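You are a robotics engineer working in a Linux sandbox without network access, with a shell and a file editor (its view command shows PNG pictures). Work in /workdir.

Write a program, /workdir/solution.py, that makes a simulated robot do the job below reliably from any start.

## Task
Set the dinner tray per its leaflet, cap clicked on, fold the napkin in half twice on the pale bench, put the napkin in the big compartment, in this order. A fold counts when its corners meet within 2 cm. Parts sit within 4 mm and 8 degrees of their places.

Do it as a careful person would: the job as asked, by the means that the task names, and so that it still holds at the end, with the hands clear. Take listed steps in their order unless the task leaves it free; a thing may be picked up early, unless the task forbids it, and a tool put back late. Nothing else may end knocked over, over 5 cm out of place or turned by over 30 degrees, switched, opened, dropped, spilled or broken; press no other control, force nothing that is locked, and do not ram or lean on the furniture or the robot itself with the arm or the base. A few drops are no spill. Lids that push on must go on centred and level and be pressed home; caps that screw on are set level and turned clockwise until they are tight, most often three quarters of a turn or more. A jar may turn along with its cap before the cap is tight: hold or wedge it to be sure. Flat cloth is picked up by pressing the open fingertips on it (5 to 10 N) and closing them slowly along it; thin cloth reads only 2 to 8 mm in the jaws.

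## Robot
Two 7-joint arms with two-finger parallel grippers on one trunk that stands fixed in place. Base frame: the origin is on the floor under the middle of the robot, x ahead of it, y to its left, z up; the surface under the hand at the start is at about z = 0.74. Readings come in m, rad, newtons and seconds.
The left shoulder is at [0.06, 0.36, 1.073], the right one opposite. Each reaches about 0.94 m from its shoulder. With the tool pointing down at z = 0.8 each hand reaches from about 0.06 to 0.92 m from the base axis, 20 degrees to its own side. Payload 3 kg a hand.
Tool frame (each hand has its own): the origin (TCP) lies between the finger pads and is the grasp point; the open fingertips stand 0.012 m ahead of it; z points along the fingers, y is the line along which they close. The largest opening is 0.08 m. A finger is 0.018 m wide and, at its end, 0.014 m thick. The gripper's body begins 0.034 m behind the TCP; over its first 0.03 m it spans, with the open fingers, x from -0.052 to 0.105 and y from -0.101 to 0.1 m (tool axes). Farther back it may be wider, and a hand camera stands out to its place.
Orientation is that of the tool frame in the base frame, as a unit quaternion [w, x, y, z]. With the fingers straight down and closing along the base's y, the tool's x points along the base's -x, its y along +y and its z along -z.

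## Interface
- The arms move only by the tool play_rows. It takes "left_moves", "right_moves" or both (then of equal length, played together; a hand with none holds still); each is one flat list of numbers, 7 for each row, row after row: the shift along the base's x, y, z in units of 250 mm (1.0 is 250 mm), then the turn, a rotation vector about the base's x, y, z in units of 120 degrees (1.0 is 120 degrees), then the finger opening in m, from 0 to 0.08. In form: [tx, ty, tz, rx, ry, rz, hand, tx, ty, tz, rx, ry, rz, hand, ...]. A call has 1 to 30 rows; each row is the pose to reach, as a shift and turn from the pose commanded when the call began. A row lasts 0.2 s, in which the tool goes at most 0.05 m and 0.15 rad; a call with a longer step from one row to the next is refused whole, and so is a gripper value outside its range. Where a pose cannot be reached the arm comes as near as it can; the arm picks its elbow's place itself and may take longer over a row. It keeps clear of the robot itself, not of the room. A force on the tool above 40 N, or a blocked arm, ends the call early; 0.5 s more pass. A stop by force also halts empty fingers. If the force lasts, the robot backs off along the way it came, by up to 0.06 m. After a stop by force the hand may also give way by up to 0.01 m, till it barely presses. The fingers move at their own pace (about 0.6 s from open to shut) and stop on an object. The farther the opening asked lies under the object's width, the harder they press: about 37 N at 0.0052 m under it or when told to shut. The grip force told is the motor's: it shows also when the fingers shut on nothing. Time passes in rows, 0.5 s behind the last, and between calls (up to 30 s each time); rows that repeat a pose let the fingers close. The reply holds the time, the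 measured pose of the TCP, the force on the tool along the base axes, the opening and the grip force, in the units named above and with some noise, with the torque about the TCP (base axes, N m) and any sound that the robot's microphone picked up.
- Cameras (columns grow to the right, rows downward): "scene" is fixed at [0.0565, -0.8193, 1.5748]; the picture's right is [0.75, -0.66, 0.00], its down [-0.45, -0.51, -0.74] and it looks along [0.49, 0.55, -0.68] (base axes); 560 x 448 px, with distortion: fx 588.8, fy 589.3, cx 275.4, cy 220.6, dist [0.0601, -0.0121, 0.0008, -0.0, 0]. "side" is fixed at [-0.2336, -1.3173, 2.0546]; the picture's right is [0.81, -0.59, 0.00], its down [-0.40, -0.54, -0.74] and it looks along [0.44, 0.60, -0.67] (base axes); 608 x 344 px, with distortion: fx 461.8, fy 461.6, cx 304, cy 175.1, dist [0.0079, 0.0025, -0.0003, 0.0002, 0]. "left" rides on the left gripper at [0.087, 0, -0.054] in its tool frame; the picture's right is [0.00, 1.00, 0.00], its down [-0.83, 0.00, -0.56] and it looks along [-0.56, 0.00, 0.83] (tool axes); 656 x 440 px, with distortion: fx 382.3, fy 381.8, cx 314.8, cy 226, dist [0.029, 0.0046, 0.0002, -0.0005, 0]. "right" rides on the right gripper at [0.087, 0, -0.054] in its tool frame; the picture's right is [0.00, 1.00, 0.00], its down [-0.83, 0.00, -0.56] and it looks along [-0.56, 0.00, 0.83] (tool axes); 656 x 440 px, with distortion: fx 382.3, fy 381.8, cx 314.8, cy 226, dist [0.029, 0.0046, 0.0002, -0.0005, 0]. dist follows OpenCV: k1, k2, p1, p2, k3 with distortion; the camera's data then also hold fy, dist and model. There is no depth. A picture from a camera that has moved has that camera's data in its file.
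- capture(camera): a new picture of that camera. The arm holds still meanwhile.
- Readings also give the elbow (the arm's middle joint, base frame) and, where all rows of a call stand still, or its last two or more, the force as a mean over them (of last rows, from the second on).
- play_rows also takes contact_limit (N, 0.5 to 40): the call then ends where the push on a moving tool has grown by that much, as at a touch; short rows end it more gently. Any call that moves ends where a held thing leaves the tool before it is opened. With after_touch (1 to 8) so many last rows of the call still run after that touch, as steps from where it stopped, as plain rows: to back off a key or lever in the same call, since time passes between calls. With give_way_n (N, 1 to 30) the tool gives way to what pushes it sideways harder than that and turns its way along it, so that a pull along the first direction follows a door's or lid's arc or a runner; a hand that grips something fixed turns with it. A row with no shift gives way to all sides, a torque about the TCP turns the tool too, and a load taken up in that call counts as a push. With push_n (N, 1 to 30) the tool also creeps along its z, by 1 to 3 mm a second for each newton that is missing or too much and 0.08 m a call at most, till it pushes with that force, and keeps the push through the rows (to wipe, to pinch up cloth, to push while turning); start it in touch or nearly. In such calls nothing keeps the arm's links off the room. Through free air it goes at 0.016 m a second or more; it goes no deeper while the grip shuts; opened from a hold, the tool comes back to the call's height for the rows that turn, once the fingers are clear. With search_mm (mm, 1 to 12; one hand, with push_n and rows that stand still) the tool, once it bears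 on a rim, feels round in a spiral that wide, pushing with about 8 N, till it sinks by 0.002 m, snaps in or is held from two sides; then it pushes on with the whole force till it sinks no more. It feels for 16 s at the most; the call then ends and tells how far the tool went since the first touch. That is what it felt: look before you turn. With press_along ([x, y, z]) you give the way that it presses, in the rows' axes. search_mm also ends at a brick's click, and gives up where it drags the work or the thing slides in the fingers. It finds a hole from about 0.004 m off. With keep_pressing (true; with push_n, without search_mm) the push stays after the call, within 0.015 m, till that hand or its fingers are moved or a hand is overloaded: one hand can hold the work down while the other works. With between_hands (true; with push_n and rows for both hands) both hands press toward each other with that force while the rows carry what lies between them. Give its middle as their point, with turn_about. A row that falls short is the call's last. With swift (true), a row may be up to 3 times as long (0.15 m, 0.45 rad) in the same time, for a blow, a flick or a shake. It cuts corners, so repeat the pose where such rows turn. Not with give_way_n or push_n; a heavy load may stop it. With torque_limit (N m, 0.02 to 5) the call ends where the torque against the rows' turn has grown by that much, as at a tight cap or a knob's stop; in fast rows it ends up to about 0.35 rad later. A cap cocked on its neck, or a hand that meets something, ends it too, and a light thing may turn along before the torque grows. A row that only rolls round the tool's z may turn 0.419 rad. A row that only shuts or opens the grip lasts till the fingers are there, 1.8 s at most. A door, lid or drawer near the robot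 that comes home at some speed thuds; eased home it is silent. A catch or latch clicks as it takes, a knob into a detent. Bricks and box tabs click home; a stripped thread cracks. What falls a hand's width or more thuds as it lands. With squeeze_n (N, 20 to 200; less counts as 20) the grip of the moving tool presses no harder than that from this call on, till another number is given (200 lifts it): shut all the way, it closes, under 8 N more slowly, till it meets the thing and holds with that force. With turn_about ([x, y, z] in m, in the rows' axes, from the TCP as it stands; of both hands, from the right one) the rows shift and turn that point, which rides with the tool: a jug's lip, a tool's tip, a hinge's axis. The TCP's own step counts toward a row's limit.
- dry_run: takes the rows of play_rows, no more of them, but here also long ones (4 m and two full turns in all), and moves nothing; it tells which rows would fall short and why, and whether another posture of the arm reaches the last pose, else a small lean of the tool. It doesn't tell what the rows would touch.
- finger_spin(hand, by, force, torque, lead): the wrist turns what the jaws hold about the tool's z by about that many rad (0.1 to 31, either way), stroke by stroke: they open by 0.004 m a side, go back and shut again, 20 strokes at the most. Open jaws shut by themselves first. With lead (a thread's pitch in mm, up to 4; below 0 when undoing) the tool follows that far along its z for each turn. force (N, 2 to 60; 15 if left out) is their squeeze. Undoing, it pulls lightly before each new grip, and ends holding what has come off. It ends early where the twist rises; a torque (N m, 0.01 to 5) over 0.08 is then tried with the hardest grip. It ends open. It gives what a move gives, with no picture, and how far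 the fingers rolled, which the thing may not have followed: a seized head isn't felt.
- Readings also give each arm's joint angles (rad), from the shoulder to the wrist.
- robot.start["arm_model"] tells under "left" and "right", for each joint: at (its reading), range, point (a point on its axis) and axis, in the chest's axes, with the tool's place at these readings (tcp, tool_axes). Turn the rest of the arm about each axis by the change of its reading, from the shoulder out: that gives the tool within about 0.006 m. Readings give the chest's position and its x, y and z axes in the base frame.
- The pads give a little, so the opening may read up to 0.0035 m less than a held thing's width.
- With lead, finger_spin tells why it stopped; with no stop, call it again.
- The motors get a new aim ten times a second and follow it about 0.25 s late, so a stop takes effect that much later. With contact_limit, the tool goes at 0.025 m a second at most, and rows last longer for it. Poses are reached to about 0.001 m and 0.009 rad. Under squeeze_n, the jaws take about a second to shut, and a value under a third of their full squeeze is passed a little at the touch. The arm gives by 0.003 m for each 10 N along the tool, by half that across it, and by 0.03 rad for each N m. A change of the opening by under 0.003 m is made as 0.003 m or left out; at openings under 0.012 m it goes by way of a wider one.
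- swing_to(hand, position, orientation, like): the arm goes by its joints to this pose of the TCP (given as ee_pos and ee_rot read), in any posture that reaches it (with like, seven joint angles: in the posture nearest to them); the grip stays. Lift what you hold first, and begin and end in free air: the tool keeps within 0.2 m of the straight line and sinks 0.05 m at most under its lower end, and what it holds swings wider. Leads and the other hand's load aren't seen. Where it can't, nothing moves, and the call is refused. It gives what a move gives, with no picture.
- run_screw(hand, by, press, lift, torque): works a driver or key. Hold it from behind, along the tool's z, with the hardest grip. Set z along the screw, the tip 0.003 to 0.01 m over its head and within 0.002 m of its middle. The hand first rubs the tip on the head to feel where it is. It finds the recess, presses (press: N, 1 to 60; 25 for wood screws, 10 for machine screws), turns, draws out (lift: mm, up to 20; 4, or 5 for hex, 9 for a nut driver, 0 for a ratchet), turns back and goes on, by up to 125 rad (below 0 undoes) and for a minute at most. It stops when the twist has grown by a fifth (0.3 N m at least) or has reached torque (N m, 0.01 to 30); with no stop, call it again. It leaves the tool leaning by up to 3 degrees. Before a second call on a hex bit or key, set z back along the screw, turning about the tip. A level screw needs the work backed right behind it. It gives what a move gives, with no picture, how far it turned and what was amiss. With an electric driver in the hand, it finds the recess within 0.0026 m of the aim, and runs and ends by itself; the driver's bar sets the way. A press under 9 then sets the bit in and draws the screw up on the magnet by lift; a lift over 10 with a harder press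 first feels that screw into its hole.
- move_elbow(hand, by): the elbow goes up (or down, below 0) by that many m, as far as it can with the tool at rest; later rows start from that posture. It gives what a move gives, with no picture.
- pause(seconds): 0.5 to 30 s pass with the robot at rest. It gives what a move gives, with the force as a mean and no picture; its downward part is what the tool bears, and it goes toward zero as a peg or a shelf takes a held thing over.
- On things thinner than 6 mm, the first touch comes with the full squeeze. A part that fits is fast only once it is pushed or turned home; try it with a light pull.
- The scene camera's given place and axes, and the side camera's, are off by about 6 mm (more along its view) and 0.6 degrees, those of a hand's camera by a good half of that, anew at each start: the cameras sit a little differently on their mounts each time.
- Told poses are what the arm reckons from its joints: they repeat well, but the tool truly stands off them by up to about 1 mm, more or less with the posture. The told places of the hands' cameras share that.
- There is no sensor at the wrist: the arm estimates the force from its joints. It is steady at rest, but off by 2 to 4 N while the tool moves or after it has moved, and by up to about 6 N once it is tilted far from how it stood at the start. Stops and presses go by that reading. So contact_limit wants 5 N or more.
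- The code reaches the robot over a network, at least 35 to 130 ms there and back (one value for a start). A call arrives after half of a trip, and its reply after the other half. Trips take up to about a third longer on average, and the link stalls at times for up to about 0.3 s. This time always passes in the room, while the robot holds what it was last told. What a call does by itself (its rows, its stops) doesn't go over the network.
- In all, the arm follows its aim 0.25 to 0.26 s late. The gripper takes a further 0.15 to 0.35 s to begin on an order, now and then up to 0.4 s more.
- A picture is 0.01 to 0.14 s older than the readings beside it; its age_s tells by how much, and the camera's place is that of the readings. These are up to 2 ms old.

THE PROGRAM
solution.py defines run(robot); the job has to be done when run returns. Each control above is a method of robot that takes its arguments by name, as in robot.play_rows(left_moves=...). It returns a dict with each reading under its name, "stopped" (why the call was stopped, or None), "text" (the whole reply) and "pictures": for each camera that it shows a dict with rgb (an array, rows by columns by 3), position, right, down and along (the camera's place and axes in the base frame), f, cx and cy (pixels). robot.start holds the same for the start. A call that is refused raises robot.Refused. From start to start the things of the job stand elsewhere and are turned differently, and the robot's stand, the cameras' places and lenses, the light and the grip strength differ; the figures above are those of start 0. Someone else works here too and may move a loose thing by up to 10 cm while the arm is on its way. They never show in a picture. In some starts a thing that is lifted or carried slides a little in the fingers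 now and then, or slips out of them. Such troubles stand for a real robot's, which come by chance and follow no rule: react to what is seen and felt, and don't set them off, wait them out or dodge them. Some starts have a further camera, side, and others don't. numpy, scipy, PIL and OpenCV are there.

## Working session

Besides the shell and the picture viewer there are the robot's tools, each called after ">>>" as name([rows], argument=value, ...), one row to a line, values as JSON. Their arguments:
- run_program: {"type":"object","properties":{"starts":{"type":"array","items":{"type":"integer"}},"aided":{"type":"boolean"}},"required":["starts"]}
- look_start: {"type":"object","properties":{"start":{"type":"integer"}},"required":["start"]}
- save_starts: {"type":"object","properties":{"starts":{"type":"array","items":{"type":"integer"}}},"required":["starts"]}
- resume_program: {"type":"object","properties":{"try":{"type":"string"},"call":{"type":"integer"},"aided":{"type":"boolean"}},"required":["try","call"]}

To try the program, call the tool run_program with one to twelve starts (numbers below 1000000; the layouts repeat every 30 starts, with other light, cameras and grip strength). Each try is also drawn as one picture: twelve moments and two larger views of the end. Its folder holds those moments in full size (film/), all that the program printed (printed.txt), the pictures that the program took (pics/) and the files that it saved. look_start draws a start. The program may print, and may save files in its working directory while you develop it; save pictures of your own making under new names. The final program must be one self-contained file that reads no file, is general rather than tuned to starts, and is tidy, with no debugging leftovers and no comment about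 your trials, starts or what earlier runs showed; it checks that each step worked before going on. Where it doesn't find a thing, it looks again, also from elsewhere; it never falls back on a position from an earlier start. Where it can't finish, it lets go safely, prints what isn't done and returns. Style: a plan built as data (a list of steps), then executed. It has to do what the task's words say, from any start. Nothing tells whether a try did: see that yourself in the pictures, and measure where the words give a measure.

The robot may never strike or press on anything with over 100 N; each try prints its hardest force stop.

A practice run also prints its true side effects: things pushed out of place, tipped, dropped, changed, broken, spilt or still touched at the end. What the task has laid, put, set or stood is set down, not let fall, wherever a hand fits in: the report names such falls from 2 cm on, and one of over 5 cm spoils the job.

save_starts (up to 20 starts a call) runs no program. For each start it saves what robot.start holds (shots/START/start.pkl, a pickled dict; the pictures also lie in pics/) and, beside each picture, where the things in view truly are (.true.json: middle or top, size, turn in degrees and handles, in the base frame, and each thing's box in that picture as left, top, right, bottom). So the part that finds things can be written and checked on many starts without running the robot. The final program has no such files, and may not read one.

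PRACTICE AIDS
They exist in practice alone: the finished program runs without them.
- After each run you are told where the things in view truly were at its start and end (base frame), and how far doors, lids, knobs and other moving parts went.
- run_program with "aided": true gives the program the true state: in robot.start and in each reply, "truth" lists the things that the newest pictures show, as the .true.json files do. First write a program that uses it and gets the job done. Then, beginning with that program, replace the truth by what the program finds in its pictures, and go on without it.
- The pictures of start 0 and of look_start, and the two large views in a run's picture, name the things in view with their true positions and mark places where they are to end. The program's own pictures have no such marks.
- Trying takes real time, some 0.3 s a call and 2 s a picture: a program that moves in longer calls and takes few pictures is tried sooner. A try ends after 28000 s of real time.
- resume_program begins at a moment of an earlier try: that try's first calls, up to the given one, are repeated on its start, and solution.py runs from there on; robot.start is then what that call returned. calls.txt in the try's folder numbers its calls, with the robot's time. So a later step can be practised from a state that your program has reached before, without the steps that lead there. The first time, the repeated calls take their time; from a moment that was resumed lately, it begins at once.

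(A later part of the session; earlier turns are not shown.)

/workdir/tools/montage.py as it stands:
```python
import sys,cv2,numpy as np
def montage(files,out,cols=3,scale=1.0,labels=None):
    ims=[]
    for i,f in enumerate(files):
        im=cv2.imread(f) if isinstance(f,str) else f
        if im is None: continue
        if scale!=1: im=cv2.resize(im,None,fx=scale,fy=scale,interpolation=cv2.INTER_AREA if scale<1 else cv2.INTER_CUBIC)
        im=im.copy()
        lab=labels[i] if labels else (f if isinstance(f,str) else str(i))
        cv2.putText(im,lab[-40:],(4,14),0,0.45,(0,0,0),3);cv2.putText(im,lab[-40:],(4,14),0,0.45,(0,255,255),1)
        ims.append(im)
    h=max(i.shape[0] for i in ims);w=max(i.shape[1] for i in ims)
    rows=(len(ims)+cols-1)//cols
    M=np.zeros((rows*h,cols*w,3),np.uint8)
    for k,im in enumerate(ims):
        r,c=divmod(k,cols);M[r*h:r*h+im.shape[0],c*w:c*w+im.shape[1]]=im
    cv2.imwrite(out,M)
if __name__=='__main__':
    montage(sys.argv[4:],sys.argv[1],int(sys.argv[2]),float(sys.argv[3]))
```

View /workdir/view/m1.png

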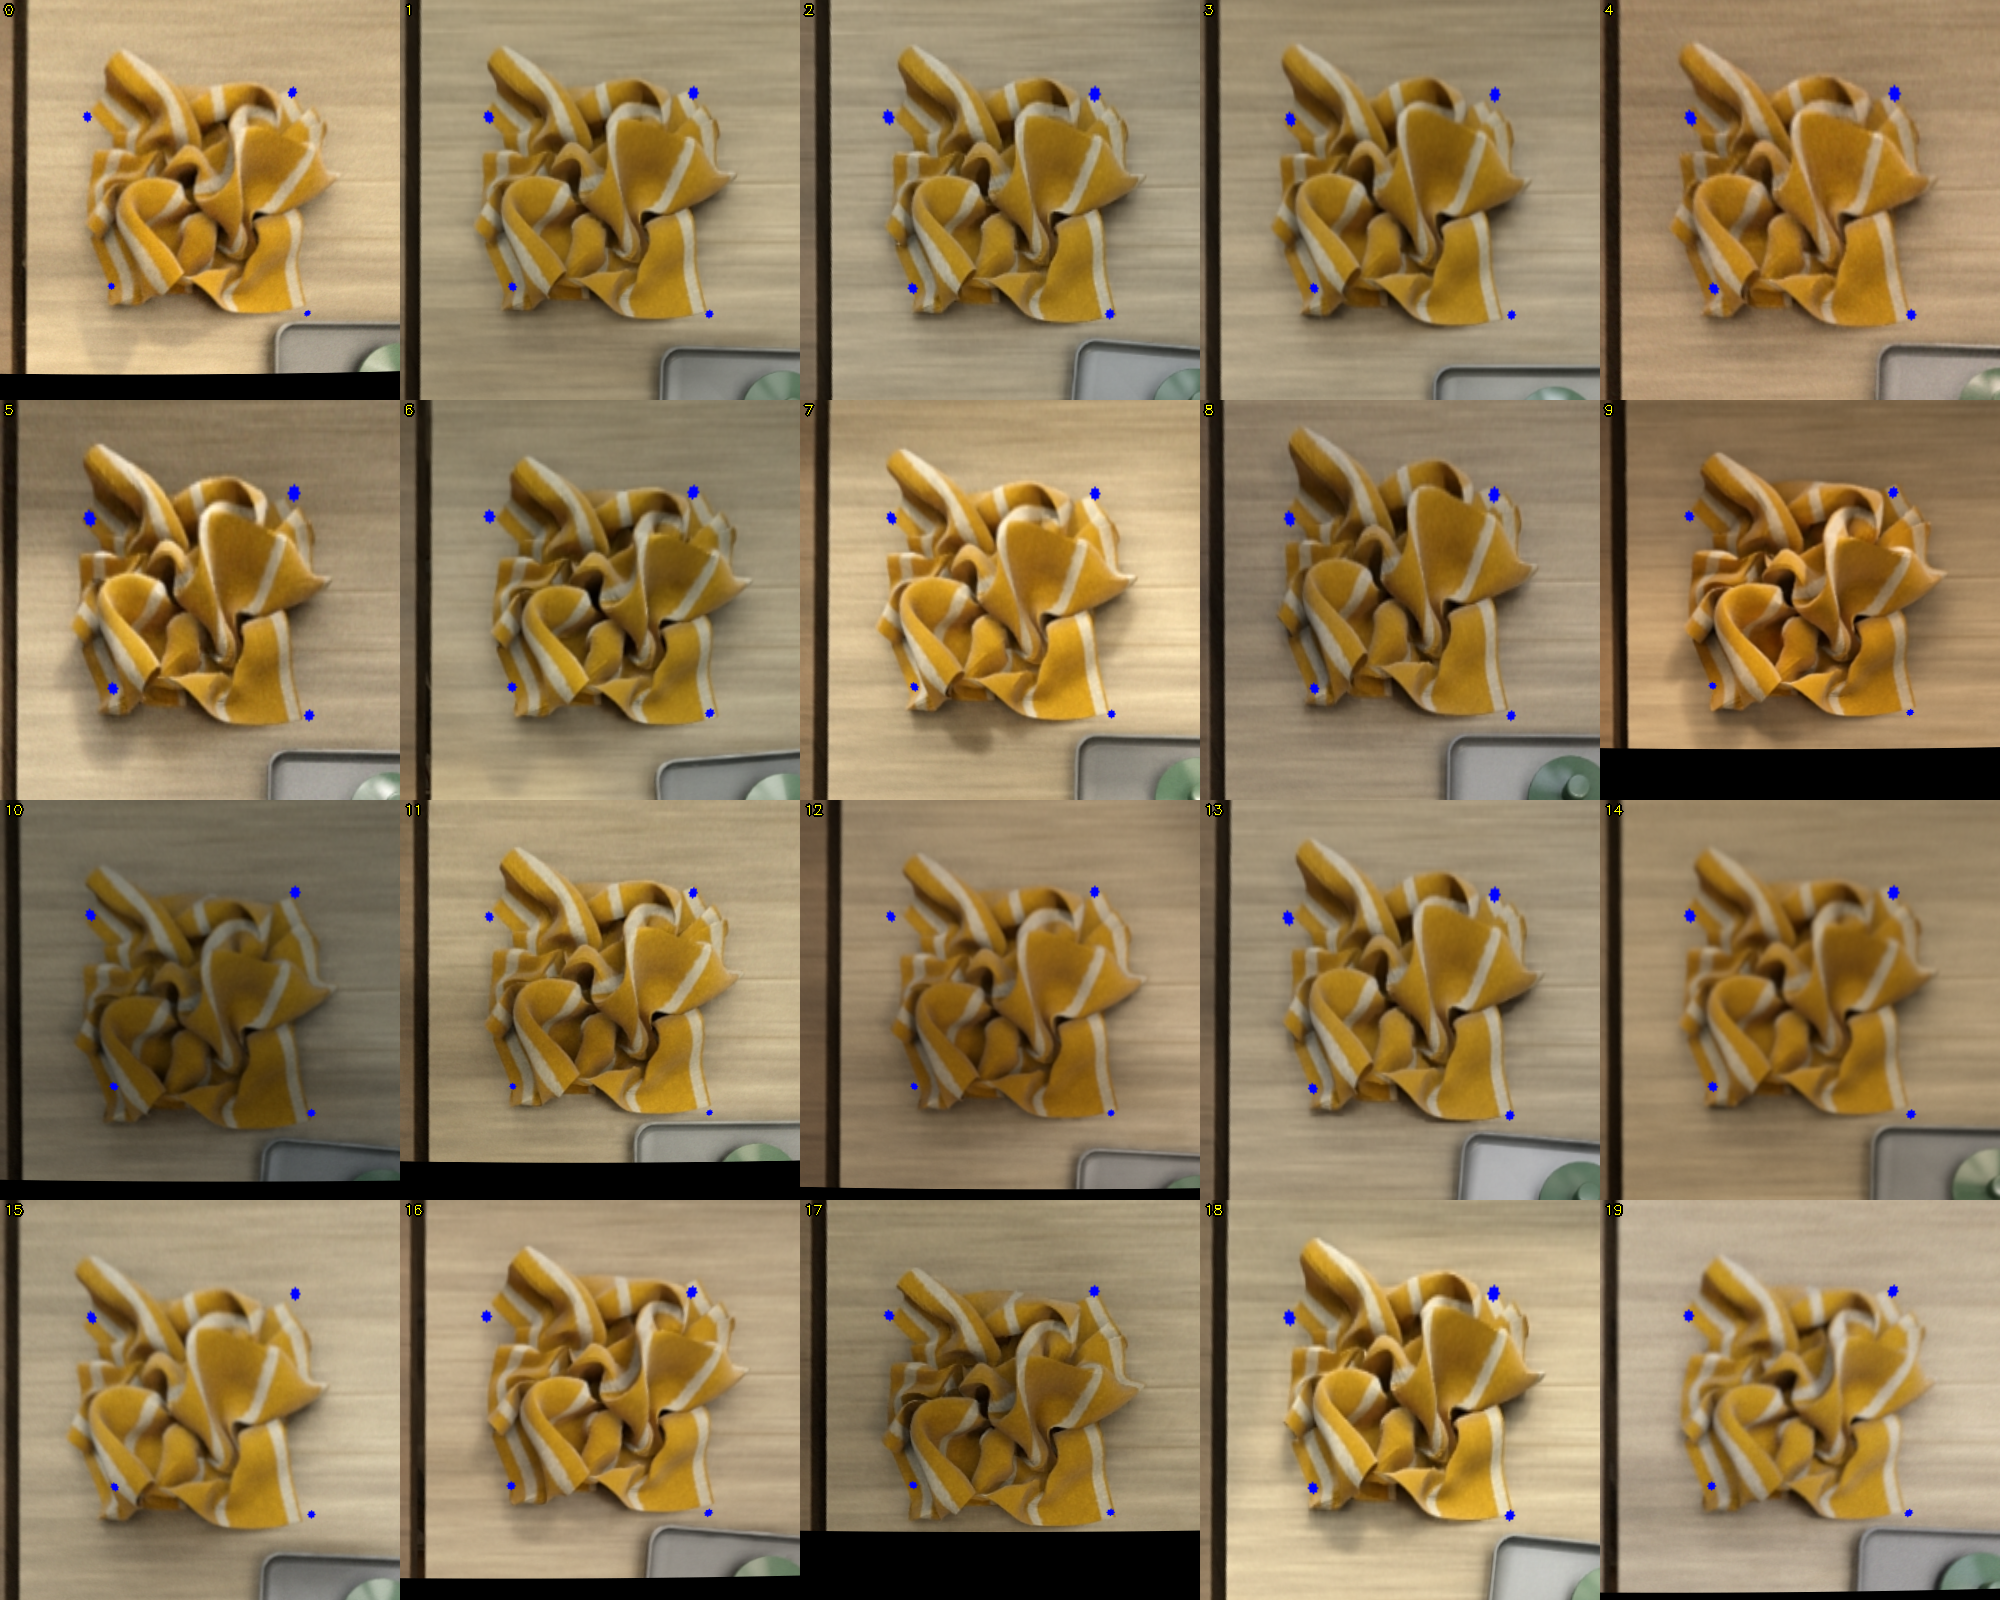

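```bash
mkdir -p /workdir/dev; cd /workdir; cat > dev/base.py <<'E'
import math

import cv2
import numpy as np
from scipy import ndimage
from scipy.optimize import least_squares
from scipy.spatial.transform import Rotation

HANDS = ("left", "right")
UP = np.array([0.0, 0.0, 1.0])
TIP = 0.012                 # the fingertips stand this far ahead of the TCP
WIDE = 0.08                 # the largest opening
ROW_TIME = 0.2
FINGERS_DOWN = Rotation.from_quat([0.0, 1.0, 0.0, 0.0])


class Failed(Exception):
    """A step that could not be done."""


def unit(v):
    v = np.asarray(v, float)
    return v / max(np.linalg.norm(v), 1e-12)


def heading(angle):
    return np.array([math.cos(angle), math.sin(angle)])


def wrap(angle, period=2 * math.pi):
    return (angle + period / 2) % period - period / 2


def at(xy, z):
    return np.array([xy[0], xy[1], z], float)


def down(yaw=0.0, pitch=0.0):
    """Fingers down, turned by yaw; a positive pitch leans the fingertips toward the camera's side."""
    return Rotation.from_euler("yz", [pitch, yaw]) * FINGERS_DOWN


# ---------------------------------------------------------------- arms

class Arms:
    """Moves both hands through waypoints (position, orientation, opening)."""

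    def __init__(self, robot):
        self.robot = robot
        self.state = robot.start
        self.grip = {hand: min(WIDE, robot.start[hand + "_opening"]) for hand in HANDS}

    def pos(self, hand):
        return np.array(self.state[hand + "_ee_pos"], float)

    def rot(self, hand):
        w, x, y, z = self.state[hand + "_ee_rot"]
        return Rotation.from_quat([x, y, z, w])

    def opening(self, hand):
        return self.state[hand + "_opening"]

    def force(self, hand):
        return np.array(self.state[hand + "_contact_force"], float)

    def call(self, name, **arguments):
        reply = getattr(self.robot, name)(**arguments)
        if "left_ee_pos" in reply:
            self.state = reply
        return reply

    def _rows(self, paths, speed, turn_speed):
        """Cuts the legs between waypoints into rows, the same number for both hands."""
        last = {h: (self.pos(h), self.rot(h), self.grip[h]) for h in paths}
        rows = {h: [] for h in paths}
        for leg in zip(*paths.values()):
            goals, count = {}, 1
            for hand, waypoint in zip(paths, leg):
                given = tuple(waypoint) + (None,) * (3 - len(waypoint))
                p, r, g = (old if new is None else new for old, new in zip(last[hand], given))
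                goals[hand] = (np.asarray(p, float), r, g)
                count = max(count, math.ceil(np.linalg.norm(p - last[hand][0]) / (speed * ROW_TIME)),
                            math.ceil((r * last[hand][1].inv()).magnitude() / (turn_speed * ROW_TIME)))
            for hand, (p, r, g) in goals.items():
                p0, r0, _ = last[hand]
                turn = (r * r0.inv()).as_rotvec()
                rows[hand] += [(p0 + (p - p0) * k / count, Rotation.from_rotvec(turn * k / count) * r0, g)
                               for k in range(1, count + 1)]
            last = goals
        return rows

    def _flat(self, hand, rows):
        p0, r0 = self.pos(hand), self.rot(hand)
        flat = []
        for p, r, g in rows:
            flat += [*((p - p0) / 0.25), *((r * r0.inv()).as_rotvec() / math.radians(120)), np.clip(g, 0, WIDE)]
        return [float(v) for v in flat]

    def follow(self, paths, speed=0.2, turn_speed=0.6, **options):
        """Plays {hand: waypoints}; returns why it was stopped, or None."""
        rows = self._rows(paths, speed, turn_speed)
        total = len(next(iter(rows.values())))
        size = math.ceil(total / math.ceil(total / 30))
        for first in range(0, total, size):
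            part = {h: r[first:first + size] for h, r in rows.items()}
            reply = self.call("play_rows", **{h + "_moves": self._flat(h, r) for h, r in part.items()}, **options)
            for hand, r in part.items():
                self.grip[hand] = r[-1][2]
            if reply["stopped"]:
                return reply["stopped"]
        return None

    def move(self, hand, position=None, rotation=None, opening=None, **options):
        return self.follow({hand: [(position, rotation, opening)]}, **options)

    def shift(self, hand, by, **options):
        return self.move(hand, self.pos(hand) + by, **options)


# ---------------------------------------------------------------- pictures

class View:
    """A picture with its camera."""

    def __init__(self, picture):
        self.rgb = np.asarray(picture["rgb"])
        self.origin = np.array(picture["position"], float)
        axes = np.array([picture["right"], picture["down"], picture["along"]], float).T
        self.axes = Rotation.from_matrix(axes).as_matrix()
        self.f = np.array([picture["f"], picture.get("fy", picture["f"])], float)
        self.centre = np.array([picture["cx"], picture["cy"]], float)
        self.dist = np.array(picture.get("dist", np.zeros(5)), float)

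    def project(self, points):
        q = (np.asarray(points, float) - self.origin) @ self.axes
        depth = np.maximum(q[..., 2], 1e-3)
        x, y = np.clip(q[..., 0] / depth, -1.6, 1.6), np.clip(q[..., 1] / depth, -1.6, 1.6)
        k1, k2, p1, p2, k3 = self.dist
        r2 = x * x + y * y
        radial = 1 + r2 * (k1 + r2 * (k2 + r2 * k3))
        u = x * radial + 2 * p1 * x * y + p2 * (r2 + 2 * x * x)
        v = y * radial + p1 * (r2 + 2 * y * y) + 2 * p2 * x * y
        return np.stack([u, v], -1) * self.f + self.centre

    def rays(self, pixels):
        matrix = np.array([[self.f[0], 0, self.centre[0]], [0, self.f[1], self.centre[1]], [0, 0, 1]])
        flat = cv2.undistortPoints(np.asarray(pixels, float).reshape(-1, 1, 2), matrix, self.dist).reshape(-1, 2)
        return np.column_stack([flat, np.ones(len(flat))]) @ self.axes.T

    def on_plane(self, pixels, z):
        rays = self.rays(pixels)
        return self.origin + rays * ((z - self.origin[2]) / rays[:, 2])[:, None]
E
cat > dev/dbg.py <<'E'
import sys,time,json,os,pickle
sys.path.insert(0,'/workdir/dev'); sys.path.insert(0,'/workdir/tools')
import numpy as np, cv2
from base import *
np.set_printoptions(precision=4,suppress=True,linewidth=200)
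class Spy:
    """logs calls"""
    def __init__(s,robot,verbose=True):
        s._r=robot; s.start=robot.start; s.Refused=robot.Refused; s.n=0; s.truth=robot.start.get('truth'); s.verbose=verbose; s.t0=time.time(); s.last=robot.start
    def __getattr__(s,name):
        f=getattr(s._r,name)
        def g(**k):
            t=time.time()
            try: r=f(**k)
            except s.Refused as e:
                print('  REFUSED',name,e); raise
            s.n+=1
            if r.get('truth'): s.truth=r['truth']
            if 'left_ee_pos' in r: s.last=r
            if s.verbose:
                opts={a:b for a,b in k.items() if not a.endswith('_moves')}
                msg=f"  #{s.n} {name} {opts} rt={time.time()-t:.1f}"
                if 'left_ee_pos' in r and name!='capture':
                    msg+=f" t={r['time']}"
                    for h in HANDS:
                        if h+'_moves' in k or name!='play_rows':
                            msg+=f" | {h[0]}[{len(k.get(h+'_moves',[]))//7}] {r[h+'_ee_pos']} F{r[h+'_contact_force']} o={r[h+'_opening']} g={r[h+'_grasp_force']}"
                    extra=[l for l in r['text'].split('\n') if not l.startswith(('time','left_','right_','chest','left joints','right joints'))]
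                    if extra: msg+=' || '+' / '.join(extra)
                elif name=='dry_run': msg+=r['text'].replace('\n',' / ')
                print(msg,flush=True)
            return r
        return g
    def thing(s,name):
        for t in s.truth or []:
            if t['name']==name: return t
def topview(v,x0,x1,y0,y1,z,res=0.001):
    X,Y=np.meshgrid(np.arange(x1,x0,-res),np.arange(y1,y0,-res),indexing='ij')
    uv=v.project(np.stack([X,Y,0*X+z],-1)).astype(np.float32)
    return cv2.remap(v.rgb,uv[...,0],uv[...,1],cv2.INTER_LINEAR)
def load_view(path):
    d=json.load(open(path[:-4]+'.json')); d['rgb']=cv2.imread(path)[...,::-1].copy(); return View(d)
E
cat > solution.py <<'E'
import sys; sys.path.insert(0,'/workdir/dev')
from dbg import *
D=math.radians
def run(robot):
    robot=Spy(robot); A=Arms(robot)
    def cap(c):
        r=robot.capture(camera=c); t=robot.thing('napkin'); print('napkin',t and (t['own_corners'],t['top_z'],t['lies_open']))
    Z=0.74
    A.move('left',[0.55,0.45,1.0],down(D(-60)))
    c1=np.array([0.594,0.187])+[0.018,0.018]
    A.follow({'right':[([0.5,0.0,1.0],down(D(45))),(at(c1,0.9),down(D(45)),0.04),(at(c1,0.80),)]})
    cap('right')
    A.move('right',at(c1,0.76),speed=0.1)
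    cap('right')
    A.move('right',at(c1,0.745),speed=0.02,contact_limit=6)
    cap('right')
    A.follow({'right':[(None,None,g) for g in np.linspace(0.036,0,10)]+[(None,None,0)]*2},push_n=7)
    cap('right')
    A.shift('right',[0,0,0.04],speed=0.1)
    cap('right');cap('side')
    A.shift('right',[0,0,0.36],speed=0.15)
    cap('side')
    A.move('left',[0.5,0.55,1.0],down(D(-60),D(-30)))
    cap('left')
E
```

```text
(no output)
```

>>> run_program(starts=[0], aided=true)

```text
start 0: the program ran to its end; ended at 25 s after 16 calls; force stops 0; side effects: dn napkin is still touched; picture: runs/004_start0/film.png
truly, at the start (base frame, m): tea cup middle [0.459, 0.168, 0.78], turned -90.0 degrees; dipping dish middle [0.459, 0.086, 0.757], turned -90.0 degrees; vinegar flask middle [0.459, 0.01, 0.779], turned -90.0 degrees; tea cup lid middle [0.537, 0.128, 0.758], turned -90.0 degrees; walnut chopstick middle [0.37, 0.088, 0.759], turned -90.0 degrees; walnut chopstick middle [0.404, 0.088, 0.759], turned -90.0 degrees; flask cap middle [0.537, 0.038, 0.754], turned -90.0 degrees; napkin middle [0.672, 0.264, 0.757], its own corners [[0.613, 0.327, 0.741], [0.594, 0.187, 0.741], [0.751, 0.198, 0.741], [0.734, 0.344, 0.741]], 25% lying open; pale bench top [0.696, -0.25, 0.74], turned -90.0 degrees; big compartment top [0.576, -0.525, 0.745], turned -90.0 degrees; bamboo peg middle [0.597, 0.525, 0.791], turned -90.0 degrees; bamboo peg middle [0.553, 0.525, 0.791], turned -90.0 degrees; bamboo peg middle [0.509, 0.525, 0.791], turned -90.0 degrees; chopstick cup middle [0.686, 0.548, 0.79], turned -90.0 degrees; bamboo peg middle [0.597, 0.57, 0.791], turned -90.0 degrees; bamboo peg middle [0.465, 0.525, 0.791], turned -90.0 degrees
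truly, at the end (base frame, m): tea cup middle [0.459, 0.168, 0.78], turned -90.0 degrees; dipping dish middle [0.459, 0.086, 0.757], turned -90.0 degrees; vinegar flask middle [0.459, 0.01, 0.779], turned -90.0 degrees; tea cup lid middle [0.537, 0.128, 0.758], turned -90.0 degrees; walnut chopstick middle [0.37, 0.088, 0.759], turned -90.0 degrees; walnut chopstick middle [0.404, 0.088, 0.759], turned -90.0 degrees; flask cap middle [0.537, 0.038, 0.754], turned -90.0 degrees; napkin middle [0.64, 0.229, 0.822], its own corners [[0.48, 0.219, 0.748], [0.598, 0.191, 1.03], [0.629, 0.154, 0.741], [0.755, 0.326, 0.741]], 32% lying open; pale bench top [0.696, -0.25, 0.74], turned -90.0 degrees; big compartment top [0.576, -0.525, 0.745], turned -90.0 degrees; bamboo peg middle [0.509, 0.57, 0.791], turned -90.0 degrees; bamboo peg middle [0.509, 0.525, 0.791], turned -90.0 degrees; bamboo peg middle [0.465, 0.57, 0.791], turned -90.0 degrees; bamboo peg middle [0.465, 0.525, 0.791], turned -90.0 degrees; bamboo peg middle [0.553, 0.57, 0.791], turned -90.0 degrees; bamboo peg middle [0.553, 0.525, 0.791], turned -90.0 degrees
  #1 play_rows {} rt=2.1 t=2.4 | l[9] [0.5498, 0.4501, 0.9998] F[-0.4, -2.0, -1.6] o=0.0801 g=0.1
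  #2 play_rows {} rt=3.5 t=6.8 | r[18] [0.6116, 0.205, 0.8001] F[-0.9, -1.3, 0.9] o=0.0399 g=0.0
  #3 capture {'camera': 'right'} rt=1.8
napkin ([[0.613, 0.327, 0.741], [0.594, 0.187, 0.741], [0.751, 0.198, 0.741], [0.734, 0.344, 0.741]], 0.804, 0.25)
  #4 play_rows {} rt=1.9 t=8.1 | r[3] [0.612, 0.2052, 0.7611] F[0.6, -0.8, 1.2] o=0.0399 g=0.0
  #5 capture {'camera': 'right'} rt=1.3
napkin ([[0.613, 0.327, 0.741], [0.594, 0.187, 0.741], [0.751, 0.198, 0.741], [0.734, 0.344, 0.741]], 0.804, 0.25)
  #6 play_rows {'contact_limit': 6} rt=4.4 t=9.6 | r[5] [0.6123, 0.2053, 0.7541] F[-1.2, -1.3, 2.2] o=0.0399 g=0.8 || stopped in row 5 (right hand): the force on the tool changed by as much as was asked; the commanded pose now lies on the row's line, as far along as the tool got
  #7 capture {'camera': 'right'} rt=1.3
napkin ([[0.613, 0.328, 0.741], [0.593, 0.187, 0.741], [0.751, 0.198, 0.741], [0.734, 0.344, 0.741]], 0.804, 0.26)
  #8 play_rows {'push_n': 7} rt=25.6 t=19.3 | r[12] [0.6132, 0.2055, 0.7538] F[0.3, -1.4, 7.1] o=0.0018 g=13.2
  #9 capture {'camera': 'right'} rt=1.7
napkin ([[0.612, 0.33, 0.741], [0.601, 0.193, 0.754], [0.752, 0.198, 0.741], [0.734, 0.344, 0.741]], 0.804, 0.26)
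  #10 play_rows {} rt=3.8 t=20.6 | r[3] [0.6128, 0.2048, 0.7896] F[-0.3, -1.1, -0.8] o=0.0018 g=12.9
  #11 capture {'camera': 'right'} rt=1.4
napkin ([[0.612, 0.331, 0.741], [0.6, 0.192, 0.79], [0.752, 0.198, 0.741], [0.734, 0.344, 0.741]], 0.804, 0.27)
  #12 capture {'camera': 'side'} rt=1.2
napkin ([[0.612, 0.331, 0.741], [0.6, 0.192, 0.79], [0.752, 0.198, 0.741], [0.734, 0.344, 0.741]], 0.804, 0.27)
  #13 play_rows {} rt=8.5 t=23.2 | r[12] [0.6114, 0.2037, 1.0299] F[-0.6, -0.8, 0.9] o=0.0018 g=13.6 || right hand out of reach, approached as far as the arm can: row 9 (row 9: the arm is stretched; short by 0.03 m and 0.0 rad)
  #14 capture {'camera': 'side'} rt=1.3
napkin ([[0.479, 0.219, 0.748], [0.598, 0.191, 1.03], [0.629, 0.154, 0.741], [0.755, 0.326, 0.741]], 1.03, 0.32)
  #15 play_rows {} rt=3.9 t=24.8 | l[5] [0.4999, 0.5502, 0.9999] F[-2.1, -1.2, -2.3] o=0.0801 g=0.1
  #16 capture {'camera': 'left'} rt=2.1
napkin ([[0.48, 0.219, 0.748], [0.598, 0.191, 1.03], [0.629, 0.154, 0.741], [0.755, 0.326, 0.741]], 1.03, 0.32)
```

```bash
cd /workdir; python3 tools/montage.py view/m1.png 3 1 $(ls runs/004_start0/pics/*.png | grep -v 000_) runs/004_start0/film/11*
```

```text
(no output)
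```

View /workdir/view/m1.png

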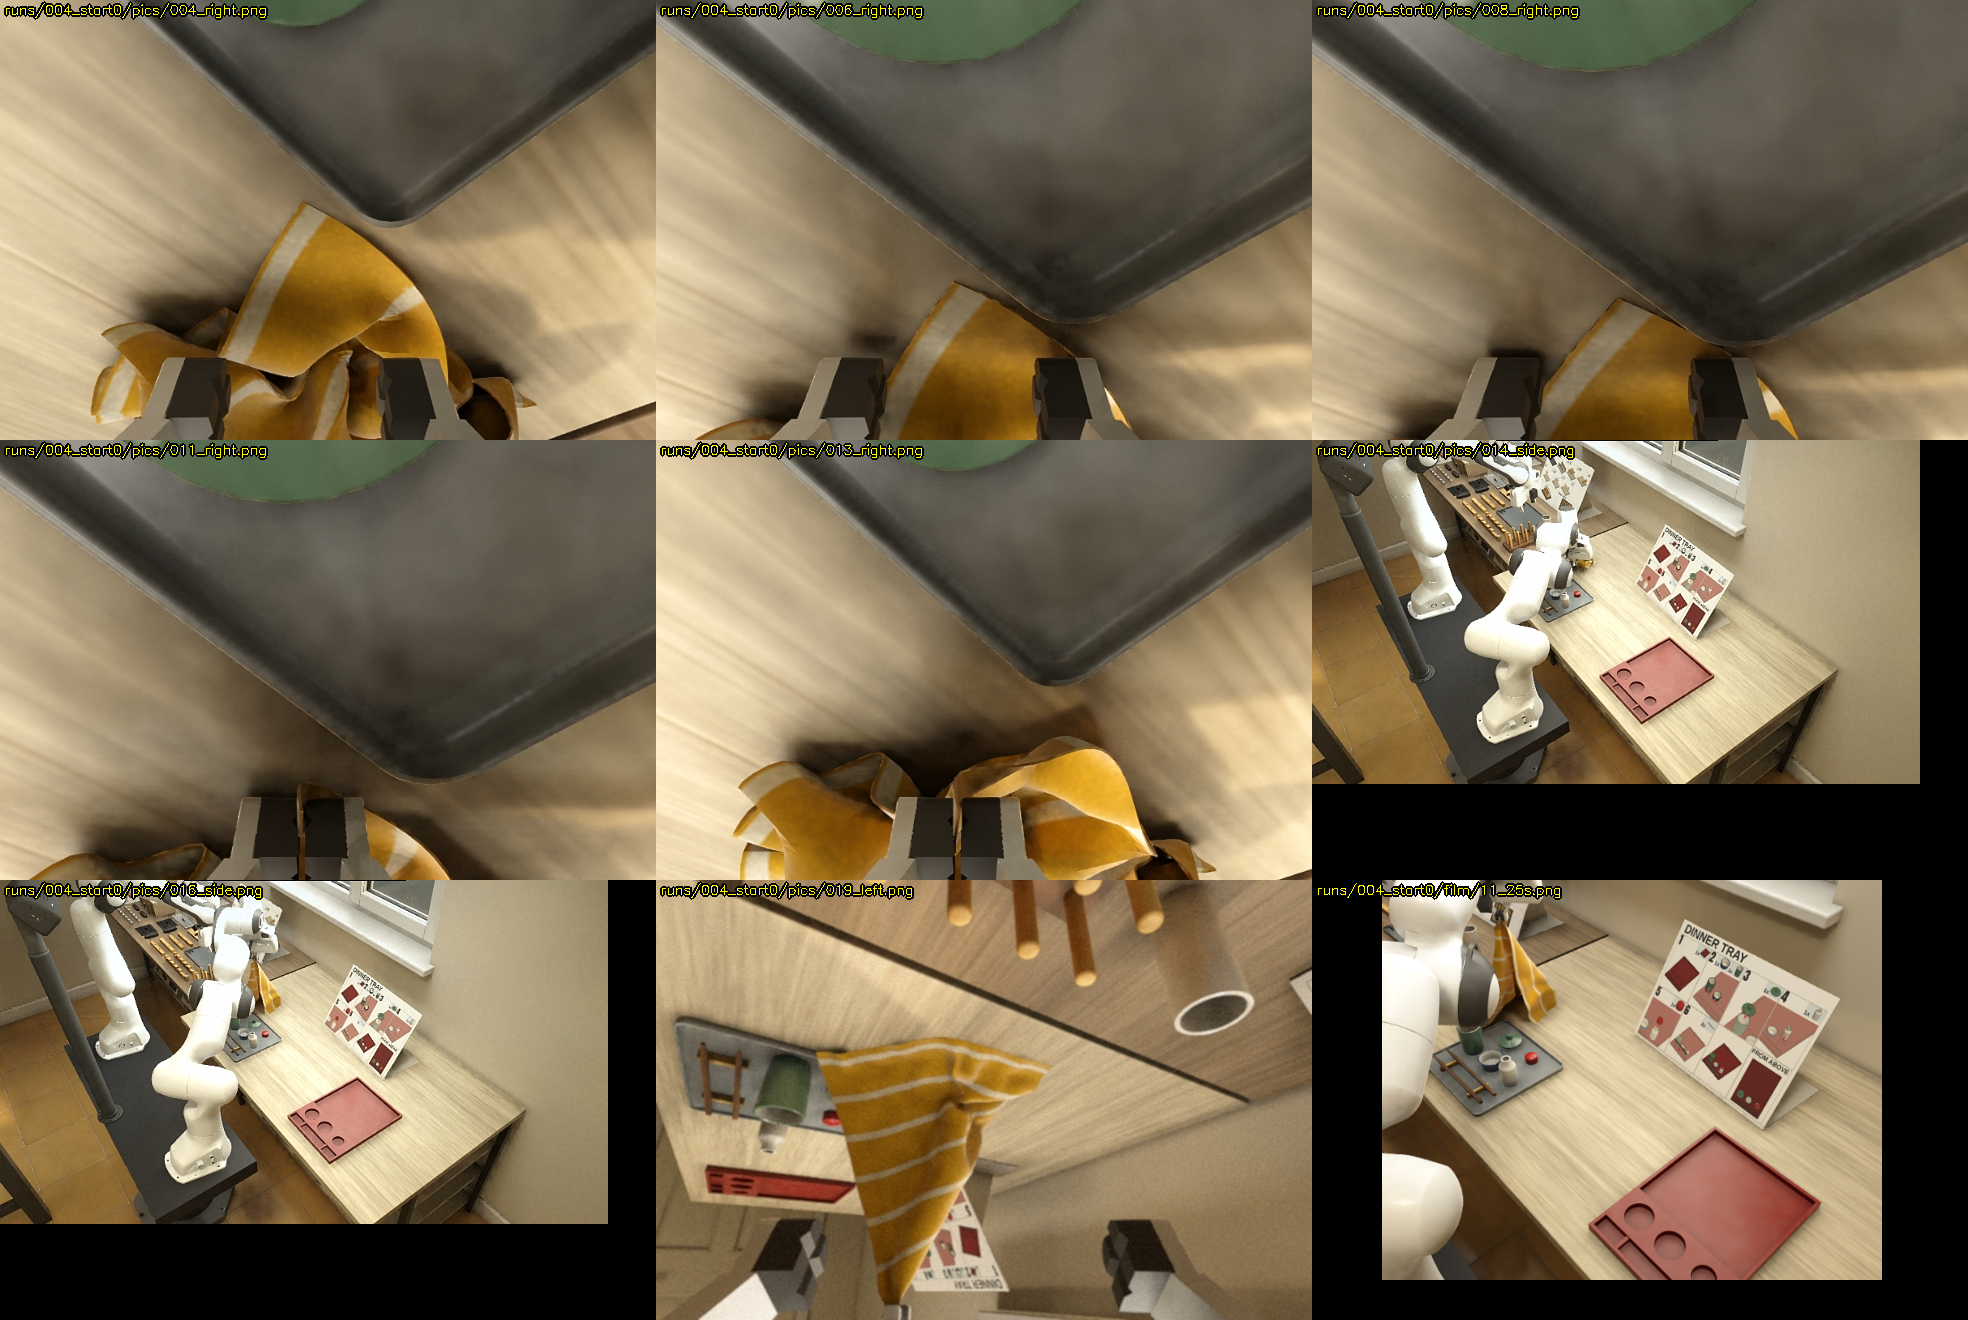

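```bash
cd /workdir; cat >> dev/dbg.py <<'E'
D=math.radians
def start_no(): return int(os.getcwd().split('start')[-1].split('_')[0])
def look_pose(xy,height,yaw=0.0,pitch=D(34),z0=0.74):
    R=down(yaw,pitch)
    along=R.apply([-0.5626,0,0.8267])
    cam=at(xy,z0)-along*height/abs(along[2])
    return cam-R.apply([0.087,0,-0.054]),R
E
cat > solution.py <<'E'
import sys; sys.path.insert(0,'/workdir/dev')
from dbg import *
def run(robot):
    robot=Spy(robot); A=Arms(robot); s=start_no()
    def cap(c):
        r=robot.capture(camera=c); t=robot.thing('napkin'); print('napkin',t and (t['own_corners'],t['top_z'],t['lies_open']))
    A.move('right',[0.45,-0.55,1.05],down(D(0)))
    c1=np.array([0.594,0.187])+[0.012,0.012]
    yaw=D(-135) if s in(1,3) else D(45)
    A.move('left',at(c1,0.95),down(yaw/2),0.04)
    A.follow({'left':[(at(c1,0.9),down(yaw),0.04),(at(c1,0.762),)]})
    A.move('left',at(c1,0.745),speed=0.02,contact_limit=6)
    A.follow({'left':[(None,None,0)]*2},push_n=7)
    cap('left')
    if s in (0,1):
        A.follow({'left':[(at(c1+[0.03,0.03],0.85),),([0.66,0.24,1.17],),([0.58,0.0,1.19],down(yaw+D(-30))),([0.66,-0.15,1.17],)]})
        cap('side')
        A.follow({'left':[([0.60,-0.19,1.05],),([0.36,-0.25,0.77],)]})
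    else:
        A.follow({'left':[(at(c1+[0.03,0.03],0.85),),([0.68,0.2,1.05],),([0.66,0.0,1.0],),([0.58,-0.16,0.9],)]})
        cap('side')
        A.follow({'left':[([0.40,-0.34,0.77],)]})
    cap('side')
    A.move('left',None,None,0.04)
    A.follow({'left':[(A.pos('left')+[0,0,0.15],),([0.45,0.2,1.05],down(0))]})
    p,R=look_pose([0.55,-0.2],0.5)
    A.move('right',p,R,0.08)
    cap('right')
E
```

```text
(no output)
```

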